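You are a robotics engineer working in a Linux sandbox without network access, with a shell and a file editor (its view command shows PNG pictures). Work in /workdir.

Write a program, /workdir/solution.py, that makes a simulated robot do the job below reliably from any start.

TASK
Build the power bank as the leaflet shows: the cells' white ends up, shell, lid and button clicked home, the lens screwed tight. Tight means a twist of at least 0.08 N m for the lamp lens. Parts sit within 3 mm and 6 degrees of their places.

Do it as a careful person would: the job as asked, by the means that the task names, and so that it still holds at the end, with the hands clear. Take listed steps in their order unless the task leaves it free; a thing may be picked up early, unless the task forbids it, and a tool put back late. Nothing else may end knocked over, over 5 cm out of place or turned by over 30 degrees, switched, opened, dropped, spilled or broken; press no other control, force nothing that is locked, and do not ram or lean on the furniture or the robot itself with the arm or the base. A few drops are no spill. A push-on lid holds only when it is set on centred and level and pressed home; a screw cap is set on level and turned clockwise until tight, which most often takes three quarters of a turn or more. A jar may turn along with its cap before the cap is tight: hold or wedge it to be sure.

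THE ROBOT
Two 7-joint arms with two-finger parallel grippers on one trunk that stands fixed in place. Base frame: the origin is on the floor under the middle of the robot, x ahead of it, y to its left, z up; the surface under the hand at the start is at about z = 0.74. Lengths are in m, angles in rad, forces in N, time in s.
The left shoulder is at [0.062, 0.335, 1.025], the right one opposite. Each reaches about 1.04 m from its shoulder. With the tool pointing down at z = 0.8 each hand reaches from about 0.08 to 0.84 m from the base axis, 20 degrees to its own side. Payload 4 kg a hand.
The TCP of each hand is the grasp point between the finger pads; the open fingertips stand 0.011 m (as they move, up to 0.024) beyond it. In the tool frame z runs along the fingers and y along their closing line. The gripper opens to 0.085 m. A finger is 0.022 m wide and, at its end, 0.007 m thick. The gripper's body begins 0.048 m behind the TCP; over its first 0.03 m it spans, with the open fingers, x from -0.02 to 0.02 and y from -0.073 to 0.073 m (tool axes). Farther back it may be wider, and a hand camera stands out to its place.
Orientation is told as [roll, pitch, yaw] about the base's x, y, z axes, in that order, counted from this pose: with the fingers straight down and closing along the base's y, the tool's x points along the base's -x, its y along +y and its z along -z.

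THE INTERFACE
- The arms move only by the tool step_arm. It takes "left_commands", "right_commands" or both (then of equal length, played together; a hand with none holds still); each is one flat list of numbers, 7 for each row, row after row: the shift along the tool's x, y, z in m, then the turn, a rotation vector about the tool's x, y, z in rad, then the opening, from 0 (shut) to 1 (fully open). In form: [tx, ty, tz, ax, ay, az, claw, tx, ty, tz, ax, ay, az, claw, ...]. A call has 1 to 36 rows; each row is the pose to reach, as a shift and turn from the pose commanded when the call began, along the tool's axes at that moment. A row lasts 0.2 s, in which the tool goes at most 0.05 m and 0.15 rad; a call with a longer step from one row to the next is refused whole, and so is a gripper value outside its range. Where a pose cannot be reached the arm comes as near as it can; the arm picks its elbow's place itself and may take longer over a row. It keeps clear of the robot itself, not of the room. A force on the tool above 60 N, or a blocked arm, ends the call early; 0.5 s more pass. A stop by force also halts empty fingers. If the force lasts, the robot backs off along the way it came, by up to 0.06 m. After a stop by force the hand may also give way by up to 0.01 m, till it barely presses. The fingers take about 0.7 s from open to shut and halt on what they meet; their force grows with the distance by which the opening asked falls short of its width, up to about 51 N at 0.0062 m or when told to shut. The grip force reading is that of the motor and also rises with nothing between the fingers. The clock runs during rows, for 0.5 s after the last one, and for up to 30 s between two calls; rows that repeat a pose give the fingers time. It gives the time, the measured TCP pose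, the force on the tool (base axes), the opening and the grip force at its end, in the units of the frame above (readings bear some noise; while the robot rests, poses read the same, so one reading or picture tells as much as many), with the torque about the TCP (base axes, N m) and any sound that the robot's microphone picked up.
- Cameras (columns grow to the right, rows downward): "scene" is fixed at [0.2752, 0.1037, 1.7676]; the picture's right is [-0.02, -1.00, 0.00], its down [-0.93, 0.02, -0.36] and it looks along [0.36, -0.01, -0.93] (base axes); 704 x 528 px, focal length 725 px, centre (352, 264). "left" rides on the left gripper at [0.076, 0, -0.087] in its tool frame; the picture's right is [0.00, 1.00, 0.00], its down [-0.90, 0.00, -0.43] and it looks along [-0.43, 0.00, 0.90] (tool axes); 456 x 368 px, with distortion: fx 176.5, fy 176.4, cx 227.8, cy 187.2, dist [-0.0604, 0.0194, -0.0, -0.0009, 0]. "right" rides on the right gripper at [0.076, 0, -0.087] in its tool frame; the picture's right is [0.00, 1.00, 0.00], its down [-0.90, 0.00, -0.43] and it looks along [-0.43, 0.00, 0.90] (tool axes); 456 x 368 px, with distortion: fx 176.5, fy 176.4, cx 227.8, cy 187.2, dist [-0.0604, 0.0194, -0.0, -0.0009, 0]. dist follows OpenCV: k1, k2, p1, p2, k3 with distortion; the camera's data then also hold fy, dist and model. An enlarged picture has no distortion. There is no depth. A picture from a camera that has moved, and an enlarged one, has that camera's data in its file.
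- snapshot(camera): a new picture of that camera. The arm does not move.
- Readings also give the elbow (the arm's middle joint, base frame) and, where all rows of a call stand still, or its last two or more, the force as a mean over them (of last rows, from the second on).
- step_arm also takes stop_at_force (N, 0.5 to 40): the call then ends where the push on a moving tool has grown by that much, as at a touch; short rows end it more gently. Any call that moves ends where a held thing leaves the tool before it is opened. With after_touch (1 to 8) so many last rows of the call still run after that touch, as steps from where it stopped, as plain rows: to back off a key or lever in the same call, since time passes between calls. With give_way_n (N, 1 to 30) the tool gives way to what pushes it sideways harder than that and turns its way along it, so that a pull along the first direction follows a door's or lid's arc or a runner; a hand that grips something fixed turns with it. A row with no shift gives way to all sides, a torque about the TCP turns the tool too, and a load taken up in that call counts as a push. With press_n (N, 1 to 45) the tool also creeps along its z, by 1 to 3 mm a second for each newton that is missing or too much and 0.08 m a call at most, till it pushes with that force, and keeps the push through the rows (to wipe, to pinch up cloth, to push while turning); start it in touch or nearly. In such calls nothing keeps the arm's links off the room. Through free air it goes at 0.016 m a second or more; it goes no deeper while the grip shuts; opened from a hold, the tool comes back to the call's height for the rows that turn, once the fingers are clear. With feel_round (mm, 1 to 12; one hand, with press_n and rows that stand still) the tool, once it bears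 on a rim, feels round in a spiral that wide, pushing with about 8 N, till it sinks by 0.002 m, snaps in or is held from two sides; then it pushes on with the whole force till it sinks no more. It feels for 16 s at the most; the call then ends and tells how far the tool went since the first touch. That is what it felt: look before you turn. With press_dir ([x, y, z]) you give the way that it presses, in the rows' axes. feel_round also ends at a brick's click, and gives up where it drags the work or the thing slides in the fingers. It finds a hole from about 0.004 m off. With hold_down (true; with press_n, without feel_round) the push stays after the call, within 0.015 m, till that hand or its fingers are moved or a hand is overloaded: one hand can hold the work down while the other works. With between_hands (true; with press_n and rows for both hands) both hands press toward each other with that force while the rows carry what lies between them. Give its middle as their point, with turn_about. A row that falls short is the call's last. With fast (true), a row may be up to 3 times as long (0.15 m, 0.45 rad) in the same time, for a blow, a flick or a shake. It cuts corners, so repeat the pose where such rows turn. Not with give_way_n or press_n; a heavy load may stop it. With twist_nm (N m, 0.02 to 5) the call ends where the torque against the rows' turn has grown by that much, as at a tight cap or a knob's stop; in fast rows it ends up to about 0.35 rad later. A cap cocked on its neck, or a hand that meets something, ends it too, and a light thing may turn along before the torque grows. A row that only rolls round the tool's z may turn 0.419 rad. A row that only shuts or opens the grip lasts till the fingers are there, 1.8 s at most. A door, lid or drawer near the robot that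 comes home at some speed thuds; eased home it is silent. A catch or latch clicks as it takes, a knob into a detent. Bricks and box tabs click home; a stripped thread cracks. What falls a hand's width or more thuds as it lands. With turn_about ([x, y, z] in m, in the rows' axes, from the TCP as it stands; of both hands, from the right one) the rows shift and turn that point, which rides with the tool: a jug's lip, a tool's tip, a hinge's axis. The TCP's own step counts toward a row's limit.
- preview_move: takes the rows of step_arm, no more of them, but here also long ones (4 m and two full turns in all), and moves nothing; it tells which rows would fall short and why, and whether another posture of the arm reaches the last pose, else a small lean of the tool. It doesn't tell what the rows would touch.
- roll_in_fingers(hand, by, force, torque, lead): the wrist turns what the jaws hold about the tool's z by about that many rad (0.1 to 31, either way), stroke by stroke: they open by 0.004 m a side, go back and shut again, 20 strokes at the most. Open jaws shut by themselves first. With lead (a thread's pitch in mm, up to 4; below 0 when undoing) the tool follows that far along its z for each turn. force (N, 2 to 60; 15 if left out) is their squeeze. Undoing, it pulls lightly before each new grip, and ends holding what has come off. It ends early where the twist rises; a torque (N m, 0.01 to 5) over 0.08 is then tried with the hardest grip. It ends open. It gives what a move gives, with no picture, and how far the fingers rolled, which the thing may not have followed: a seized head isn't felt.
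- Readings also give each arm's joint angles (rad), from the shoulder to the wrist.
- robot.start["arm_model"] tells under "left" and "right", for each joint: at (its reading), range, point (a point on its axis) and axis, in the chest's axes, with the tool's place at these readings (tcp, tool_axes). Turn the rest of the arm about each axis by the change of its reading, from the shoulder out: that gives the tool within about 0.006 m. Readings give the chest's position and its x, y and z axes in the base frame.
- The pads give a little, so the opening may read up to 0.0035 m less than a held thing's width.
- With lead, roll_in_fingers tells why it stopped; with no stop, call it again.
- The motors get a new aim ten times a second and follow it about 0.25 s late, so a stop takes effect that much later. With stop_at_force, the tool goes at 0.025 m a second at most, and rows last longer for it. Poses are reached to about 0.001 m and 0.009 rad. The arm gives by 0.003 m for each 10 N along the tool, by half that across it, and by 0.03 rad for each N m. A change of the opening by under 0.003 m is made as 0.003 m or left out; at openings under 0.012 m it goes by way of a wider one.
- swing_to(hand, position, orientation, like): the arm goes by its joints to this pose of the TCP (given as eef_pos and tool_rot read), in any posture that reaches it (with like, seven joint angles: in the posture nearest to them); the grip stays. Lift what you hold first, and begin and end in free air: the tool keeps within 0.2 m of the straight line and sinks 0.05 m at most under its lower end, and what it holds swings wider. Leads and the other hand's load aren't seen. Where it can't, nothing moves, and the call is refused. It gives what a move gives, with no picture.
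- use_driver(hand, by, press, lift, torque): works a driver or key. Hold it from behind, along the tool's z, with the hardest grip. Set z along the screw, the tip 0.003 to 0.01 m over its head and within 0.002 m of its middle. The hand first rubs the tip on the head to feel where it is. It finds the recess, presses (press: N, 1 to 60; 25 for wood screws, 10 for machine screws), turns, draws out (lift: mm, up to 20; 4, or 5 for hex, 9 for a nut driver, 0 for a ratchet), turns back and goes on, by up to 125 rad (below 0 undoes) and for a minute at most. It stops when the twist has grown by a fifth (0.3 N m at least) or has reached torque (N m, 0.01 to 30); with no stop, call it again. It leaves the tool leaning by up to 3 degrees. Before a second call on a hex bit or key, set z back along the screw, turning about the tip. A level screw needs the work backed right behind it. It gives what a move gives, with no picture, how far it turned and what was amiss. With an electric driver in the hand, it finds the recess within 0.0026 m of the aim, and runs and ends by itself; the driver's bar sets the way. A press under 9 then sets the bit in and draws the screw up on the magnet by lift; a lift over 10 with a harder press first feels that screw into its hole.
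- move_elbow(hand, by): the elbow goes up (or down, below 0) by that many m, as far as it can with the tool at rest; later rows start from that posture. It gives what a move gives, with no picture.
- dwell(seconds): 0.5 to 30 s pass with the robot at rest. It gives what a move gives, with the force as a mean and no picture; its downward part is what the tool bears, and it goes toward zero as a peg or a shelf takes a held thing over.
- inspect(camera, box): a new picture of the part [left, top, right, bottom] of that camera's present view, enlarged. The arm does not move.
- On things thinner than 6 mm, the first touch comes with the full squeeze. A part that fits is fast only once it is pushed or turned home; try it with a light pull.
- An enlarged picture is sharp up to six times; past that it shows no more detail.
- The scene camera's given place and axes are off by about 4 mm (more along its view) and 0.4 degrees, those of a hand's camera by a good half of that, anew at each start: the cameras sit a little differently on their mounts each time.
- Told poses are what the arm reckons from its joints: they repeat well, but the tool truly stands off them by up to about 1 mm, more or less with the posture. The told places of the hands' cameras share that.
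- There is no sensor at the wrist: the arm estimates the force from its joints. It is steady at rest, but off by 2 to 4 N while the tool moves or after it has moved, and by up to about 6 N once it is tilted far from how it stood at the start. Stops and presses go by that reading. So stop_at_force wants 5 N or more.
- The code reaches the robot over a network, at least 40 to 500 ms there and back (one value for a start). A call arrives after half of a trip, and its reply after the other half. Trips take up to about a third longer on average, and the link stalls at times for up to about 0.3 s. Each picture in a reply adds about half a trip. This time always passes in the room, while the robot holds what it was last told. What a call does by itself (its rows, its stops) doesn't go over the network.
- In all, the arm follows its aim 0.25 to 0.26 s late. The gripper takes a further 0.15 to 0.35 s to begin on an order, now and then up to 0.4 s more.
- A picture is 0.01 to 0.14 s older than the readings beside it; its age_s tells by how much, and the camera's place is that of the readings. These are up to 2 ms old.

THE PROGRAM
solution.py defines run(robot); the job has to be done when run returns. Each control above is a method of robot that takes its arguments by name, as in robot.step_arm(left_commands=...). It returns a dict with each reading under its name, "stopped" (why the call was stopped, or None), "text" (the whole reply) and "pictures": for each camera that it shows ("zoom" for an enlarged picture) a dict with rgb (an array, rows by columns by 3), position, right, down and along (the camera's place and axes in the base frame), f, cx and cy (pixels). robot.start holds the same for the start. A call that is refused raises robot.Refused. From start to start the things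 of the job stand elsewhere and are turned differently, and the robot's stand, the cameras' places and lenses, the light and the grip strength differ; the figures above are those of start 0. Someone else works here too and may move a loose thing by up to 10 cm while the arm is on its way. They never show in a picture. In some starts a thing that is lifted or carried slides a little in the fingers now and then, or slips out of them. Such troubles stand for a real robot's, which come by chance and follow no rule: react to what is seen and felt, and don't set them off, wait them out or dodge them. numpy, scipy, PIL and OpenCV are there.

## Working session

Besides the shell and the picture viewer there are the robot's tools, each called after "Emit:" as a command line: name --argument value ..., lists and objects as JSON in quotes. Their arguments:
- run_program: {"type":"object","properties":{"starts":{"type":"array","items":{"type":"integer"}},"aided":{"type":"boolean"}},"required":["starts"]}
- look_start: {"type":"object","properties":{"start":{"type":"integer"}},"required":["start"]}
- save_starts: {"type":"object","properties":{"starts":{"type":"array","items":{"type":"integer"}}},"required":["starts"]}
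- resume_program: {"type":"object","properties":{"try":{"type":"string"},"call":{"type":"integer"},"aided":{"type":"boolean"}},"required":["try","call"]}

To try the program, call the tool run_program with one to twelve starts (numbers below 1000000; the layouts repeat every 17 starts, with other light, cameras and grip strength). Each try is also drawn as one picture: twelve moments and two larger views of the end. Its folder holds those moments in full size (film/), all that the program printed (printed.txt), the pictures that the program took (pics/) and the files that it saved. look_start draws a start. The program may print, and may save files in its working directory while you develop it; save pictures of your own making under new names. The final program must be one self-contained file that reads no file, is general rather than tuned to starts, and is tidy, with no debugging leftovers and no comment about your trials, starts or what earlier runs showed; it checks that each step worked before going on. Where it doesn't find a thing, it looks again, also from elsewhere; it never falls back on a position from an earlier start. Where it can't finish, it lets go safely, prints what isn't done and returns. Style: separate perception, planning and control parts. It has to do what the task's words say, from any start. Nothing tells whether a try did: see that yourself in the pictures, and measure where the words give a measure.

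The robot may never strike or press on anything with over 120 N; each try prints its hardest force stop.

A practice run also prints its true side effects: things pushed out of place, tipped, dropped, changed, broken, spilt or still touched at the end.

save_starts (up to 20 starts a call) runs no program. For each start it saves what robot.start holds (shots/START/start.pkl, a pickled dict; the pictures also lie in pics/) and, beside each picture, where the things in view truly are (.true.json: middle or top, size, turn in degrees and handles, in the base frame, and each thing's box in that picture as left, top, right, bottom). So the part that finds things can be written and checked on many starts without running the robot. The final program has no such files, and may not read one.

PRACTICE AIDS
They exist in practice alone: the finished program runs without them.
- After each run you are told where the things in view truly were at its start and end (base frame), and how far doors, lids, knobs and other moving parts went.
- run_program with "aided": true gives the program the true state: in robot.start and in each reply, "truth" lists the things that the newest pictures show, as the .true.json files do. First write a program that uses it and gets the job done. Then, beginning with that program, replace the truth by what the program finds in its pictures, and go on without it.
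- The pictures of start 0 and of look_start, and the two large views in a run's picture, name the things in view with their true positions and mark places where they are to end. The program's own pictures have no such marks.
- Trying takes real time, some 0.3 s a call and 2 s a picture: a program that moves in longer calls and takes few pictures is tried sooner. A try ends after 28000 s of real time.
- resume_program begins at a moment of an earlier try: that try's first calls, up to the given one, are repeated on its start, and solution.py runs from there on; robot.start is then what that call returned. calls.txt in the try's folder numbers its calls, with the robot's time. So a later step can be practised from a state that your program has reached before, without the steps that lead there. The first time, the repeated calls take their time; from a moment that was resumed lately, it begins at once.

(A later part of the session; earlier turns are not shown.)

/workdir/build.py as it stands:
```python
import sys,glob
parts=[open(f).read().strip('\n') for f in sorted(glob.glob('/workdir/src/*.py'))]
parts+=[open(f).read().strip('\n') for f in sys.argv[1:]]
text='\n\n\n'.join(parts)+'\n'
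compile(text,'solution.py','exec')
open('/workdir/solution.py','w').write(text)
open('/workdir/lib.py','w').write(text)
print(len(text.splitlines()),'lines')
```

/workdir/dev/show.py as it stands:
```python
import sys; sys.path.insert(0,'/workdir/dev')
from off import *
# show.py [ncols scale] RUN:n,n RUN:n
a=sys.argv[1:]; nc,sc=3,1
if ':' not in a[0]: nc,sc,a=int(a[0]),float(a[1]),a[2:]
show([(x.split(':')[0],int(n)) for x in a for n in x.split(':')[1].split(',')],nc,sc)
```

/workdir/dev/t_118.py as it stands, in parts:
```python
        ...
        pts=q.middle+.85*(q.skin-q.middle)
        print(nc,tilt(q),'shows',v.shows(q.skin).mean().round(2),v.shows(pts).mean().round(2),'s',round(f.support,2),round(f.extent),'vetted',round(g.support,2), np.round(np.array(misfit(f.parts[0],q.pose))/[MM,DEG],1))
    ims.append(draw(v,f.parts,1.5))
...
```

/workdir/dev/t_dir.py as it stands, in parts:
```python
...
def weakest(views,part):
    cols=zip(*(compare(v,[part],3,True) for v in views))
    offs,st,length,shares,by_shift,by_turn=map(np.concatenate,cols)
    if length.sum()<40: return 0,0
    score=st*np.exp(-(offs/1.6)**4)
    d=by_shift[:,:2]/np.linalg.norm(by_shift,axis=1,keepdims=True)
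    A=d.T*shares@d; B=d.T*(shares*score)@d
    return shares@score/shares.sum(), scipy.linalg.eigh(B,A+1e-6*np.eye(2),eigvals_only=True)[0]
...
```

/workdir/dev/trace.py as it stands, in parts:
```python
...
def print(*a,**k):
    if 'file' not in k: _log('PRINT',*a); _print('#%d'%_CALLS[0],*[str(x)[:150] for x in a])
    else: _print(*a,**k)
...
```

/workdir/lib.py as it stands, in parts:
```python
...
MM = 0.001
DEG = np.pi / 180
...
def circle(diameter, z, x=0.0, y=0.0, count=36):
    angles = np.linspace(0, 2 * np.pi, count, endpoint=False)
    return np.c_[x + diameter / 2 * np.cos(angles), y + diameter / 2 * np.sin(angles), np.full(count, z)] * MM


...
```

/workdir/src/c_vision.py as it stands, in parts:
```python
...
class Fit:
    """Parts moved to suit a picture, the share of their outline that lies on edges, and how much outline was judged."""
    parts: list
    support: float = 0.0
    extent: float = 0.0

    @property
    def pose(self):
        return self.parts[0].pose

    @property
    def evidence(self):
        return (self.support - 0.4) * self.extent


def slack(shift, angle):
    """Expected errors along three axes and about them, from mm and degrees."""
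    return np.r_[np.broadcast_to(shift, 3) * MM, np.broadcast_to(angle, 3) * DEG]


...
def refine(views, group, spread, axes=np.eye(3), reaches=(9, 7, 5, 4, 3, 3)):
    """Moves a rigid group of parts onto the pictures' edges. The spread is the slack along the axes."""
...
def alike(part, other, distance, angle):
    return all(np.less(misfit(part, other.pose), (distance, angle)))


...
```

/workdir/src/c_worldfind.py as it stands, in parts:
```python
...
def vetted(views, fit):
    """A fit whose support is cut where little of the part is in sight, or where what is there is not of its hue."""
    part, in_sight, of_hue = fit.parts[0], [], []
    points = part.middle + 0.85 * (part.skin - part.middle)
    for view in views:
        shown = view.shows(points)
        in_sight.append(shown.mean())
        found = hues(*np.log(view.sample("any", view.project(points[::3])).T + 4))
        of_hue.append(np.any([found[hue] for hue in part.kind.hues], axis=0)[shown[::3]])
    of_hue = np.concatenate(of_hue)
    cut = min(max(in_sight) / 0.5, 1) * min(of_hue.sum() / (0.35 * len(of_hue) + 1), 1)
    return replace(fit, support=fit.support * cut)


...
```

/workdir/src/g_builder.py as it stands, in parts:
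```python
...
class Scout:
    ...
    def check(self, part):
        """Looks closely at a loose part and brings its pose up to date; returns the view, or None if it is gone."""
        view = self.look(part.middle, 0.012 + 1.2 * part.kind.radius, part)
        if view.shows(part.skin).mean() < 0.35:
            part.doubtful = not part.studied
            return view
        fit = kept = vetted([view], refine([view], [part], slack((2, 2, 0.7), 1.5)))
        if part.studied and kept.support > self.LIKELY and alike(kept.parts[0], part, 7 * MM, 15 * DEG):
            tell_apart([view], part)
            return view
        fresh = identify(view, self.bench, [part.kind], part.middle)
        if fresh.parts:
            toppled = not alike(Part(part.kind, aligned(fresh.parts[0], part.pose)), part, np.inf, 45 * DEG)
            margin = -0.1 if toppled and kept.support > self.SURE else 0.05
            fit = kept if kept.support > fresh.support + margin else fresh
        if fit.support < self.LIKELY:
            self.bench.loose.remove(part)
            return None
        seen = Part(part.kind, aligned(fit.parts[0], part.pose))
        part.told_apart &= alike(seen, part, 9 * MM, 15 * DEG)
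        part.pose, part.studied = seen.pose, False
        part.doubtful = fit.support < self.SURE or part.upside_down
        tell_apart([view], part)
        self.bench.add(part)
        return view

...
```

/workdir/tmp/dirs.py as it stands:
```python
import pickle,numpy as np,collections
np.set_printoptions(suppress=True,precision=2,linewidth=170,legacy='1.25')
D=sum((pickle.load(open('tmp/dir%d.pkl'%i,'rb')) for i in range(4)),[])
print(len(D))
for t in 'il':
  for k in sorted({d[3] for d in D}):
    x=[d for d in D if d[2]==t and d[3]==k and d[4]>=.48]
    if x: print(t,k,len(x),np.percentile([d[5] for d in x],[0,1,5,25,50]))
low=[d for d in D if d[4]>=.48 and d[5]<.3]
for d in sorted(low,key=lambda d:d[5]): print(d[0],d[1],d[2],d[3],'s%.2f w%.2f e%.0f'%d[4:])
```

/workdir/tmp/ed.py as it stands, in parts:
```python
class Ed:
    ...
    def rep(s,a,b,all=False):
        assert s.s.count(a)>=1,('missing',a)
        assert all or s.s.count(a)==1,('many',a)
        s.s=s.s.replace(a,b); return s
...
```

```bash
cd /workdir && cat >> tmp/dirs.py <<'EOF'
print('would turn doubtful')
for d in D:
    if d[2]=='i' and d[4]>.7 and .26<d[5]<.39 or d[2]=='l' and d[4]>.56 and .26<d[5]<.32: print(d[0],d[1],d[2],d[3],'s%.2f w%.2f e%.0f'%d[4:])
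EOF
python3 tmp/dirs.py | sed -n '/would turn/,$p'; grep -n -A6 "^def circle" src/*.py; cat tmp/ed.py; grep -n "Fit(" src/*.py
```

```text
would turn doubtful
026_start74 51 i cell s0.73 w0.32 enan
026_start78 4 i cover s0.82 w0.38 enan
029_start121 56 i cell s0.80 w0.37 enan
030_start125 2 i cell s0.71 w0.35 enan
030_start129 4 i cover s0.85 w0.38 enan
024_start64 123 i shell s0.70 w0.30 e13
027_start96 60 i cell s0.76 w0.37 enan
027_start96 64 i cell s0.76 w0.37 enan
030_start130 63 i cell s0.77 w0.36 enan
035_start117 320 l button s0.57 w0.29 e45
src/b_models.py:109:def circle(diameter, z, x=0.0, y=0.0, count=36):
src/b_models.py-110-    angles = np.linspace(0, 2 * np.pi, count, endpoint=False)
src/b_models.py-111-    return np.c_[x + diameter / 2 * np.cos(angles), y + diameter / 2 * np.sin(angles), np.full(count, z)] * MM
src/b_models.py-112-
src/b_models.py-113-
src/b_models.py-114-def block(length, width, bottom, top):
src/b_models.py-115-    return np.r_[rectangle(length, width, bottom), rectangle(length, width, top)]
class Ed:
    def __init__(s,p): s.p='/workdir/'+p; s.s=open(s.p).read()
    def rep(s,a,b,all=False):
        assert s.s.count(a)>=1,('missing',a)
        assert all or s.s.count(a)==1,('many',a)
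        s.s=s.s.replace(a,b); return s
    def cut(s,a,b,new):
        i=s.s.index(a); j=s.s.index(b,i+1) if b else len(s.s); s.s=s.s[:i]+new+s.s[j:]; return s
    def __enter__(s): return s
    def __exit__(s,t,*a):
        if t is None: open(s.p,'w').write(s.s)
src/c_vision.py:184:            return Fit(group)
src/c_vision.py:186:            return Fit(group, shares @ (strength * np.exp(-(offsets / 1.6) ** 4)) / shares.sum(), shares.sum())
src/c_worldfind.py:222:        fit = Fit([bench.leaned(flat.parts[0], angle)])
src/c_worldfind.py:251:    return next((fit for fit in ranked if bench.has_room(fit.parts[0], others)), Fit([]))
src/c_worldfind.py:298:                  if vetted(views, Fit([part], 1)).support > 0.7 and bench.has_room(part, others, 8 * MM))
src/g_builder.py:154:        fit = locate(views, bench, kind, spot, radius, guesses) if views else Fit([])
```

```bash
cd /workdir && cp -r src tmp/src_043 && cd tmp && python3 - <<'EOF'
from ed import Ed
with Ed('src/c_vision.py') as e:
    e.rep('''    """Parts moved to suit a picture, the share of their outline that lies on edges, and how much outline was judged."""
    parts: list
    support: float = 0.0
    extent: float = 0.0
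''','''    """Parts moved to suit a picture, the share of their outline that lies on edges, how much outline was judged,
    and that share for the direction in which the edges pin the parts down least."""
    parts: list
    support: float = 0.0
    extent: float = 0.0
    weakest: float = 1.0
''')
    e.rep('''            return Fit(group, shares @ (strength * np.exp(-(offsets / 1.6) ** 4)) / shares.sum(), shares.sum())
''','''            on_edge, facing = strength * np.exp(-(offsets / 1.6) ** 4), shares * (circle(2, 0) @ by_shift.T) ** 2
            return Fit(group, shares @ on_edge / shares.sum(), shares.sum(), (facing @ on_edge / facing.sum(1)).min())
''')
with Ed('src/c_worldfind.py') as e:
    e.rep('''    """A fit whose support is cut where little of the part is in sight, or where what is there is not of its hue."""
''','''    """A fit whose support is cut where little of the part is in sight, where what is there is not of its hue, or
    where it rests on parallel edges alone."""
''')
    e.rep('return replace(fit, support=fit.support * cut)','return replace(fit, support=min(fit.support * cut, 1.8 * fit.weakest))')
with Ed('src/g_builder.py') as e:
    e.rep('''        fit = kept = vetted([view], refine([view], [part], slack((2, 2, 0.7), 1.5)))
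        if part.studied and kept.support > self.LIKELY and alike(kept.parts[0], part, 7 * MM, 15 * DEG):
''','''        refitted = refine([view], [part], slack((2, 2, 0.7), 1.5))
        fit = kept = vetted([view], refitted)
        still_shows = kept.support > self.LIKELY or min(refitted.support, refitted.weakest) > self.SURE
        if part.studied and still_shows and alike(kept.parts[0], part, 7 * MM, 15 * DEG):
''')
EOF
cd /workdir && python3 build.py && sed -i "s/round(f.extent),'vetted'/round(f.extent),round(f.weakest,2),'vetted'/" dev/t_118.py && python3 dev/t_118.py && (OMP_NUM_THREADS=1 python3 dev/t_loc.py 042_start133:cover:72-105 > tmp/l1.txt 2>&1 & OMP_NUM_THREADS=1 python3 dev/t_loc.py 042_start132:cover > tmp/l2.txt 2>&1; wait; cat tmp/l1.txt tmp/l2.txt); grep "LOCATE cover" runs/042_start132/trace.txt | cut -c1-150
```

```text
2234 lines
['lens', 'holder', 'cell', 'cell', 'cell', 'cell', 'cell', 'cell', 'cover', 'board', "board's stand"]
101 180 shows 0.53 0.22 s 0.89 77 0.77 vetted 0.4 [0.1 0.1]
101 0 shows 0.53 0.22 s 0.89 77 0.77 vetted 0.4 [0.1 0.1]
['lens', 'holder', 'cell', 'cell', 'cell', 'cell', 'cell', 'cell', 'cover', 'board', "board's stand"]
106 0 shows 0.53 0.29 s 0.89 77 0.76 vetted 0.47 [0.3 0.1]
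106 180 shows 0.53 0.29 s 0.89 77 0.76 vetted 0.47 [0.3 0.1]
['lens', 'holder', 'cell', 'cell', 'cell', 'cell', 'cell', 'cell', 'cover', 'board', "board's stand"]
111 0 shows 0.53 0.27 s 0.87 77 0.78 vetted 0.4 [0.3 0.1]
111 180 shows 0.53 0.27 s 0.87 77 0.78 vetted 0.4 [0.3 0.1]
042_start133 72 cover true at 152 s0.40 e211 ev-1 3 [189.   4. -75.] 0 14s
042_start133 78 cover true at 147 s0.42 e113 ev2 54 [162.  24. -53.] 0 16s
042_start133 86 cover true at 148 s0.47 e112 ev8 125 [159.  42. -59.] 0 14s
042_start133 92 cover true at 148 s0.47 e113 ev8 125 [157.  36. -56.] 0 17s
042_start133 97 cover true at 163 s0.51 e99 ev11 129 [161.  89. -61.] 0 21s
042_start133 103 cover true at 185 s0.60 e88 ev18 55 [158.  21. -40.] 0 22s
042_start132 76 cover true at 0 s0.92 e228 ev119 1 [ 0. -0. -1.] 0 25s
042_start132 91 cover true at 155 s0.25 e145 ev-22 108 [165.  -4. -60.] 0 14s
042_start132 94 cover true at 171 s0.36 e97 ev-4 64 [168. -50. -46.] 0 14s
042_start132 99 cover true at 209 s0.39 e97 ev-1 52 [177. -99. -41.] 0 28s
042_start132 102 cover true at 173 s0.32 e90 ev-7 56 [135.  -9. -15.] 0 20s
042_start132 108 cover true at 127 s0.43 e162 ev4 94 [156. -64. -49.] 0 40s
042_start132 116 cover true at 155 s0.42 e133 ev2 112 [158.   1. -51.] 0 17s
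042_start132 119 cover true at 184 s0.41 e115 ev2 76 [168.  89. -50.] 0 16s
042_start132 122 cover true at 146 s0.36 e62 ev-3 56 [164. -48. -41.] 0 41s
042_start132 125 cover true at 14 s0.93 e202 ev107 1 [-0. -0.  1.] 0 69s
 259   534   LOCATE cover <76> <77> <78> cover [563.4 163.  754.3] t1 s0.92 e228 err[ 0.4 -0.  -0.7] tilt 0 29s
 320   675   LOCATE cover <91> <92> <93> cover [760.8  75.9 758.4] t108 s0.39 e145 err[164.8  -4.1 -59.6] tilt 0 19s
 334   735   LOCATE cover <94> <95> <96> cover [760.5  25.5 779.7] t58 s0.62 e98 err[164.5 -54.5 -38.3] tilt 0 19s
 355   812   LOCATE cover <99> <100> <101> cover [766.4 -35.6 760.7] t51 s0.45 e142 err[ 170.4 -115.6  -57.3] tilt 0 39s
 366   868   LOCATE cover <102> <103> <104> cover [720.8  55.7 818.2] t56 s0.92 e112 err[124.8 -24.3   0.2] tilt 0 25s
 388   948   LOCATE cover <108> <109> <110> cover [725.7  13.  794. ] t109 s0.58 e134 err[129.7 -67.  -24. ] tilt 0 47s
 408  1023   LOCATE cover <116> <117> <118> cover [758.   70.8 769.3] t99 s0.50 e201 err[162.   -9.2 -48.7] tilt 0 17s
 420  1067   LOCATE cover <119> <120> <121> cover [755.4 144.9 769.1] t104 s0.53 e116 err[159.4  64.9 -48.9] tilt 0 19s
 433  1125   LOCATE cover <122> <123> <124> cover [772.2  32.8 758.2] t26 s0.55 e171 err[176.2 -47.2 -59.8] tilt 0 44s
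 448  1187   LOCATE cover <125> <126> <127> cover [595.7  80.  819. ] t1 s0.93 e202 err[-0.3 -0.   1. ] tilt 0 67s
```

```bash
cd /workdir; python3 dev/show.py 3 1 042_start133:97,98,99,103,104,105
```

```text
(no output)
```

View /workdir/tmp/a.png

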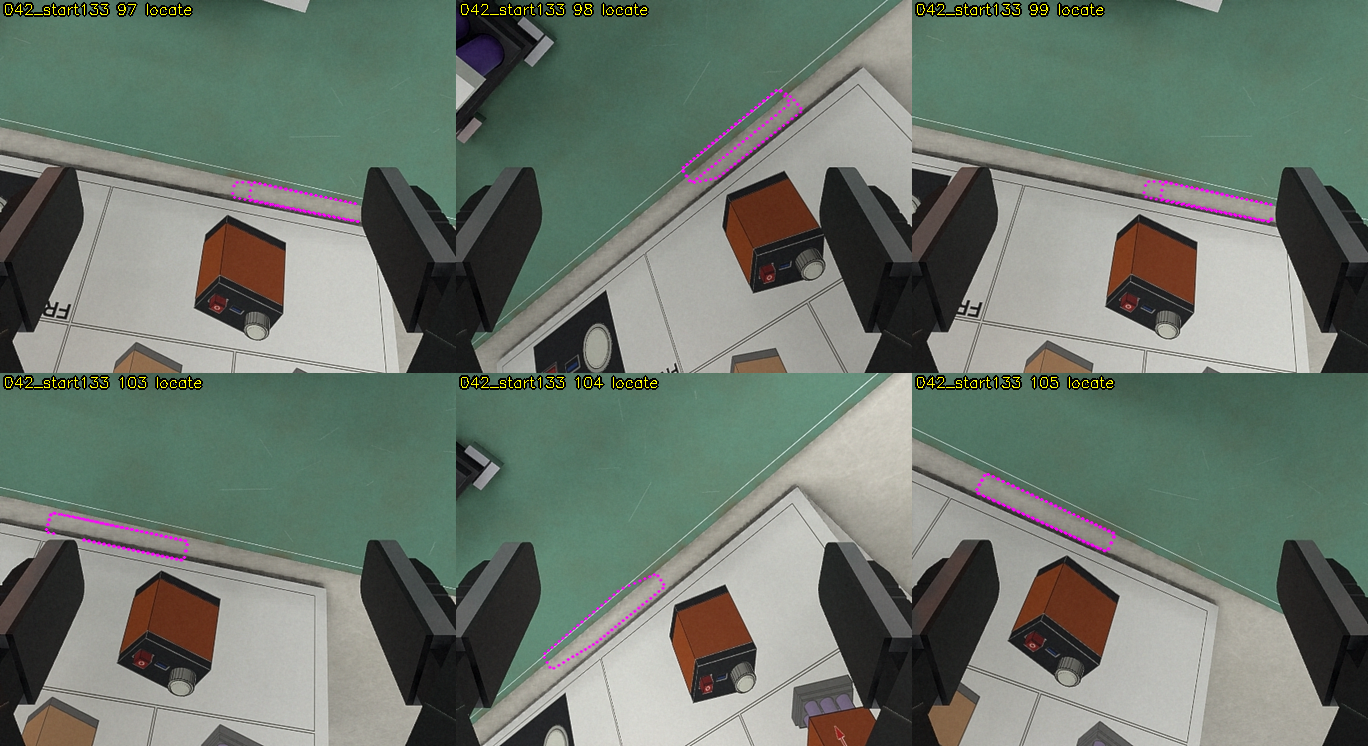

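```bash
cd /workdir && python3 - <<'EOF'
s=open('dev/t_dir.py').read()
a=s.index("    d=by_shift"); b=s.index("out=[]")
s=s[:a]+"""    f=shares*(circle(2,0)@by_shift.T)**4
    return shares@score/shares.sum(), (f@score/f.sum(1)).min()
"""+s[b:]
open('dev/t_dir.py','w').write(s)
EOF
sed -i 's/min(fit.support \* cut, 1.8 \* fit.weakest)/min(fit.support * cut, 1.8 * fit.weakest)/' src/c_worldfind.py
for i in 0 1 2 3; do OMP_NUM_THREADS=1 timeout 550 python3 dev/t_dir.py tmp/dir$i.pkl $(cat tmp/rl_0$i) & done; wait; python3 tmp/dirs.py > tmp/dirs.txt; head -16 tmp/dirs.txt; sed -n '17,/would/p' tmp/dirs.txt | awk '{e=substr($7,2); s=substr($5,2); if (e=="nan" && s>0.58 || e!="nan" && e+0<25 || $3=="l") print}' | paste - - ; sed -n '/would/,$p' tmp/dirs.txt | paste - -
```

```text
3828
i board 281 [0.26 0.31 0.61 0.84 0.92]
i button 374 [0.   0.16 0.26 0.78 0.97]
i cell 1330 [0.   0.   0.37 0.94 0.95]
i cover 219 [0.2  0.32 0.47 0.89 0.95]
i holder 75 [1. 1. 1. 1. 1.]
i lens 277 [0.01 0.09 0.22 0.66 0.78]
i lid 241 [0.01 0.19 0.4  0.8  0.85]
i shell 390 [0.1  0.25 0.34 0.93 0.98]
l board 39 [0.18 0.21 0.33 0.65 0.85]
l button 116 [0.1  0.23 0.36 0.46 0.58]
l cell 50 [0.44 0.48 0.56 0.72 0.87]
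l cover 59 [0.07 0.09 0.13 0.17 0.7 ]
l lens 51 [0.42 0.42 0.44 0.48 0.64]
l lid 46 [0.48 0.53 0.64 0.71 0.87]
l shell 67 [0.38 0.38 0.41 0.64 0.91]
029_start117 38 i cell s0.67 w0.03 enan	035_start132 313 l cover s0.50 w0.07 e14
024_start64 123 i shell s0.70 w0.10 e13	029_start113 19 i shell s0.61 w0.10 enan
025_start69 255 l button s0.50 w0.10 enan	042_start132 102 l cover s0.92 w0.11 e127
024_start64 143 i lid s0.56 w0.12 e20	035_start132 162 l cover s0.53 w0.12 e319
042_start132 122 l cover s0.54 w0.13 e192	035_start132 236 l cover s0.53 w0.14 e316
035_start132 272 l cover s0.54 w0.15 e315	042_start132 94 l cover s0.62 w0.15 e177
035_start132 362 l cover s0.55 w0.15 e315	035_start132 199 l cover s0.54 w0.15 e315
042_start132 119 l cover s0.52 w0.16 e179	035_start132 125 l cover s0.53 w0.16 e315
021_start53 69 l cover s0.69 w0.16 e60	042_start132 116 l cover s0.50 w0.17 e169
035_start132 307 l cover s0.51 w0.17 e315	042_start132 108 l cover s0.58 w0.17 e148
042_start133 92 l cover s0.57 w0.18 e170	021_start55 16 i lid s0.48 w0.18 e5
021_start56 103 l board s0.68 w0.18 e81	042_start133 78 l cover s0.76 w0.19 e168
025_start69 142 i lid s0.54 w0.19 e10	021_start55 178 i lid s0.53 w0.20 e6
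030_start130 63 i cell s0.77 w0.20 enan	027_start85 16 i lens s0.72 w0.20 enan
042_start133 86 l cover s0.66 w0.21 e162	027_start96 60 i cell s0.76 w0.21 enan
042_start133 72 l cover s0.75 w0.21 e173	027_start96 64 i cell s0.76 w0.21 enan
035_start132 356 l cover s0.53 w0.22 e43	035_start117 320 l button s0.57 w0.22 e45
021_start54 263 i shell s0.68 w0.24 e7	021_start54 293 i shell s0.67 w0.25 e7
030_start129 119 l board s0.49 w0.25 enan	042_start133 97 l cover s0.78 w0.25 e195
042_start133 109 l cover s0.59 w0.25 e165	021_start54 273 i shell s0.68 w0.25 e7
021_start54 157 i cell s0.54 w0.26 e2	021_start54 255 i shell s0.74 w0.26 e14
021_start54 258 i shell s0.67 w0.26 e7	021_start54 283 i shell s0.68 w0.26 e7
021_start56 245 i board s0.49 w0.26 e3	034_start72 105 i lid s0.50 w0.27 e15
021_start54 268 i shell s0.68 w0.27 e7	042_start133 115 l cover s0.75 w0.27 e172
021_start54 278 i shell s0.68 w0.27 e7	021_start54 288 i shell s0.69 w0.27 e7
021_start54 120 i cell s0.57 w0.28 e2	021_start54 139 i cell s0.54 w0.28 e9
021_start56 208 i board s0.49 w0.28 e3	034_start123 388 l button s0.55 w0.29 e71
034_start72 100 i lid s0.49 w0.30 e11	would turn doubtful
would turn doubtful	021_start54 249 i shell s0.76 w0.33 e15
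022_start61 51 i cell s0.82 w0.37 e1	042_start133 115 l cover s0.75 w0.27 e172
039_start136 33 i cell s0.82 w0.37 e2	
```

```bash
cd /workdir && python3 build.py && cp solution.py tmp/solution_plain_044.py && python3 build.py dev/trace.py dev/over.py
```

```text
2234 lines
2367 lines
```

Emit:
run_program --starts '[118,133]' --aided true

```text
start 118: the program ran to its end; ended at 1323 s after 568 calls; force stops 0; side effects: none; picture: runs/043_start118/film.png
truly, at the start (base frame, m): lithium cell middle [0.532, 0.084, 0.778], turned -149.0 degrees; lithium cell middle [0.515, 0.357, 0.778], turned -28.0 degrees; lithium cell middle [0.503, 0.302, 0.778], turned -84.0 degrees; lithium cell middle [0.676, 0.027, 0.778], turned -48.0 degrees; lithium cell middle [0.717, 0.076, 0.778], turned 125.0 degrees; lithium cell middle [0.715, 0.264, 0.778], turned -146.0 degrees; contact cover middle [0.654, 0.246, 0.755], turned -109.0 degrees; charging board middle [0.685, -0.13, 0.759], turned -90.0 degrees; power bank shell middle [0.582, -0.126, 0.774], turned -67.0 degrees; power bank lid middle [0.693, -0.278, 0.756], turned 42.0 degrees; power button middle [0.475, -0.257, 0.753], turned 164.0 degrees; lamp lens middle [0.502, -0.098, 0.755], turned 29.0 degrees; cell holder middle [0.595, 0.03, 0.756], turned -90.0 degrees; green work mat middle [0.61, 0.03, 0.747], turned -90.0 degrees; white plug middle [0.377, 0.619, 0.751], turned -90.0 degrees; mini computer middle [0.492, 0.647, 0.774], turned -90.0 degrees
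truly, at the end (base frame, m): lithium cell middle [0.607, 0.054, 0.783], turned 150.0 degrees; lithium cell middle [0.607, 0.007, 0.783], turned -122.0 degrees; lithium cell middle [0.584, 0.054, 0.783], turned -130.0 degrees; lithium cell middle [0.584, 0.031, 0.783], turned -21.0 degrees; lithium cell middle [0.607, 0.031, 0.783], turned -174.0 degrees; contact cover middle [0.595, 0.03, 0.818], turned 90.0 degrees; charging board middle [0.596, 0.03, 0.825], turned -90.0 degrees; power bank shell middle [0.595, 0.03, 0.795], turned 90.0 degrees; power bank lid middle [0.595, 0.03, 0.838], turned -90.0 degrees; power button middle [0.595, 0.003, 0.844], turned 180.0 degrees; lamp lens middle [0.595, 0.053, 0.852], turned 58.0 degrees; mini computer middle [0.492, 0.647, 0.774], turned -90.0 degrees; white plug middle [0.377, 0.619, 0.751], turned -90.0 degrees; white lead middle [0.283, 0.665, 0.749]
#198 cover: let go
#258 board: let go
#336 shell: let go
#424 lid: let go
#470 lens: let go
#541 button: let go
calls 568 sim 1323 cpu 401 elbow-wall 0.23

start 133: the program ran to its end; ended at 2240 s after 982 calls; force stops 0; side effects: none; picture: runs/043_start133/film.png
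truly, at the start (base frame, m): lithium cell middle [0.552, -0.006, 0.778], turned -75.0 degrees; lithium cell middle [0.527, 0.423, 0.778], turned 75.0 degrees; lithium cell middle [0.592, 0.279, 0.778], turned 23.0 degrees; lithium cell middle [0.769, 0.194, 0.778], turned -159.0 degrees; lithium cell middle [0.71, 0.212, 0.778], turned 3.0 degrees; lithium cell middle [0.683, 0.447, 0.778], turned 127.0 degrees; contact cover middle [0.702, 0.301, 0.755], turned 154.0 degrees; charging board middle [0.735, -0.03, 0.759], turned -90.0 degrees; power bank shell middle [0.645, 0.009, 0.774], turned 40.0 degrees; power bank lid middle [0.653, -0.203, 0.756], turned -170.0 degrees; power button middle [0.511, -0.176, 0.753], turned 51.0 degrees; lamp lens middle [0.781, -0.152, 0.755], turned 78.0 degrees; cell holder middle [0.645, 0.13, 0.756], turned -90.0 degrees; green work mat middle [0.66, 0.13, 0.747], turned -90.0 degrees
truly, at the end (base frame, m): lithium cell middle [0.634, 0.154, 0.783], turned -94.0 degrees; lithium cell middle [0.634, 0.13, 0.783], turned 59.0 degrees; lithium cell middle [0.657, 0.13, 0.783], turned 19.0 degrees; lithium cell middle [0.634, 0.106, 0.783], turned -66.0 degrees; lithium cell middle [0.657, 0.154, 0.783], turned -72.0 degrees; contact cover middle [0.645, 0.13, 0.818], turned 90.0 degrees; charging board middle [0.646, 0.13, 0.825], turned -89.0 degrees; power bank shell middle [0.645, 0.13, 0.795], turned -90.0 degrees; power bank lid middle [0.645, 0.13, 0.838], turned -90.0 degrees; power button middle [0.646, 0.103, 0.844], turned -89.0 degrees; lamp lens middle [0.645, 0.153, 0.852], turned 101.0 degrees; white plug middle [0.427, 0.719, 0.751], turned -90.0 degrees; mini computer middle [0.542, 0.747, 0.774],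 turned -90.0 degrees
#60 cell: let go
#90 cell: stopped in row 4 (left hand): the held thing left the tool; the commanded pose is now the measured one
#116 cell: the fingers did not get hold of the cell
#241 cell: stopped in row 5 (right hand): the held thing left the tool; the commanded pose is now the measured one
#337 cover: let go
#418 board: let go
#518 shell: let go
#554 shell: it has slipped out of the fingers
#640 lid: let go
#708 lens: let go
#950 button: let go
calls 982 sim 2240 cpu 627 elbow-wall 0.15
```

```bash
cd /workdir && python3 build.py; sed -n '/DROP lens/,/INSTALLED lens/p' runs/043_start133/trace.txt | grep -v "sweep <\|swing" | cut -c1-150 | head -90
```

```text
2234 lines
 708  1472 DROP lens [ 3.  -1.9 12.3]
 708  1472 PRINT lens: let go
 715  1483   identify <192> lens [813.7 180.  759.8] t90 s0.39 2
 716  1483   identify <193> lens [799.4 246.1 756.2] t173 s0.44 err[148.4  93.1 -98.8] tilt 17
 717  1483   identify <194> lens [813.9 163.5 759.8] t90 s0.38 2
 718  1483   identify <195> lens [805.3  64.6 755.5] t0 s0.37 2
 719  1483   identify <196> lens [805.2  15.6 756. ] t3 s0.37 2
 720  1483   identify <197> lens [818.3 120.8 759.8] t90 s0.43 err[167.3 -32.2 -95.2] tilt 17
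 731  1514   LOCATE lens <198> <199> <200> lens [652.2 152.5 855.7] t22 s0.61 e69 err[ 1.2 -0.5  0.7] tilt 17 12s
 742  1548   LOCATE lens <201> <202> <203> lens [643.7 156.3 885.1] t111 s0.39 e53 err[-7.3  3.3 30.1] tilt 17 14s
 755  1591   LOCATE lens <204> <205> <206> lens [803.1 175.4 768.5] t113 s0.40 e117 err[152.1  22.4 -86.5] tilt 17 10s
 767  1626   LOCATE lens <207> <208> <209> lens [817.5 152.2 747.4] t129 s0.39 e58 err[ 166.5   -0.8 -107.6] tilt 17 7s
 780  1661   LOCATE lens <210> <211> <212> lens [817.4 131.  748. ] t129 s0.37 e59 err[ 166.4  -22.  -107. ] tilt 17 9s
 792  1696   LOCATE lens <213> <214> <215> lens [825.6 206.2 771. ] t51 s0.39 e62 err[174.6  53.2 -84. ] tilt 17 9s
 803  1730   LOCATE lens <216> <217> <218> lens [810.6 213.1 755.6] t129 s0.47 e60 err[159.6  60.1 -99.4] tilt 17 8s
 814  1759   LOCATE lens <219> <220> <221> lens [653.3 152.8 861.1] t60 s0.46 e62 err[ 2.3 -0.2  6.1] tilt 17 23s
 825  1804   LOCATE lens <222> <223> <224> lens [653.2 153.5 859.9] t60 s0.45 e58 err[2.2 0.5 4.9] tilt 17 32s
 836  1857   LOCATE lens <225> <226> <227> lens [652.3 152.5 854.6] t15 s0.78 e94 err[ 1.3 -0.5 -0.4] tilt 17 20s
 836  1857 LEG lens [652.3 152.5 854.6] t15 left w28 1>15 standing [709.7 278.9 755.5] c2.2 1.6s
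 839  1884   checked lens [652.3 152.5 854.6] t15 err[ 1.3 -0.5 -0.4] tilt 17  
 842  1889   feel True l left [-0.3 -0.7 -0. ] F [-0.5  3.  -0.6] w39.9 q [ 0.5  0.9  0.5  1.  -0.4  1.3 -0.2]
 844  1892   took w27.5
 848  1896   held <230> lens s0.92 [ 0.   0.1 -0.9] [ 0.1 -1.5  0. ] err[ 1.1 -0.9  0.7] tilt 2
 850  1902   feel True l left [-0.7 -0.2  2.1] F [-2.3  4.1  3.6] w27.5 q [ 0.3  0.9  0.4  1.4 -0.5  0.6  0.3]
 853  1907 LEG lens [709.7 278.9 755.5] t0 left w28 0>0 seating  c0.0 0.3s
 856  1910   identify <231> lens [709.1 278.7 755.4] t0 s0.97 err[ 1.1 -0.3  0.4] tilt 0
 859  1916   feel True l left [-0.2  0.2 -0.3] F [-0.7  3.4  1. ] w39.9 q [ 0.2  1.1  0.4  1.  -0.4  1.1  0.1]
 861  1920   took w27.5
 864  1924   built <233> lid s0.93 e115 [-0.  -0.1  0.   0.   0.  -0. ] err[ 0.9 -0.3 -0.4] tilt 0
 867  1928   held <234> lens s0.89 [-0.3 -0.   0.4] [-0.2  0.8 -0. ] err[ 0.2 -0.1 -0.7] tilt 0
 869  1932   feel True l left [ 0.1 -0.2  2.5] F [-0.3  3.5  4.6] w27.5 q [ 0.4  0.9  0.3  1.1 -0.3  1.2  0.1]
 872  1994     reply roll_in_fingers the twist at the wrist rose to the torque asked for []
 872  1994     rolled 11.903 6 [0.6458, 0.1537, 0.8685] [0.4599, -0.282, 1.0301]
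 874  1997 INSTALLED lens
```

```bash
cd /workdir && cmp solution.py tmp/solution_plain_044.py && echo same && grep -c "_log\|trace" solution.py; rm -rf tmp/src_044; cp -r src tmp/src_044
```

```text
same
4
```

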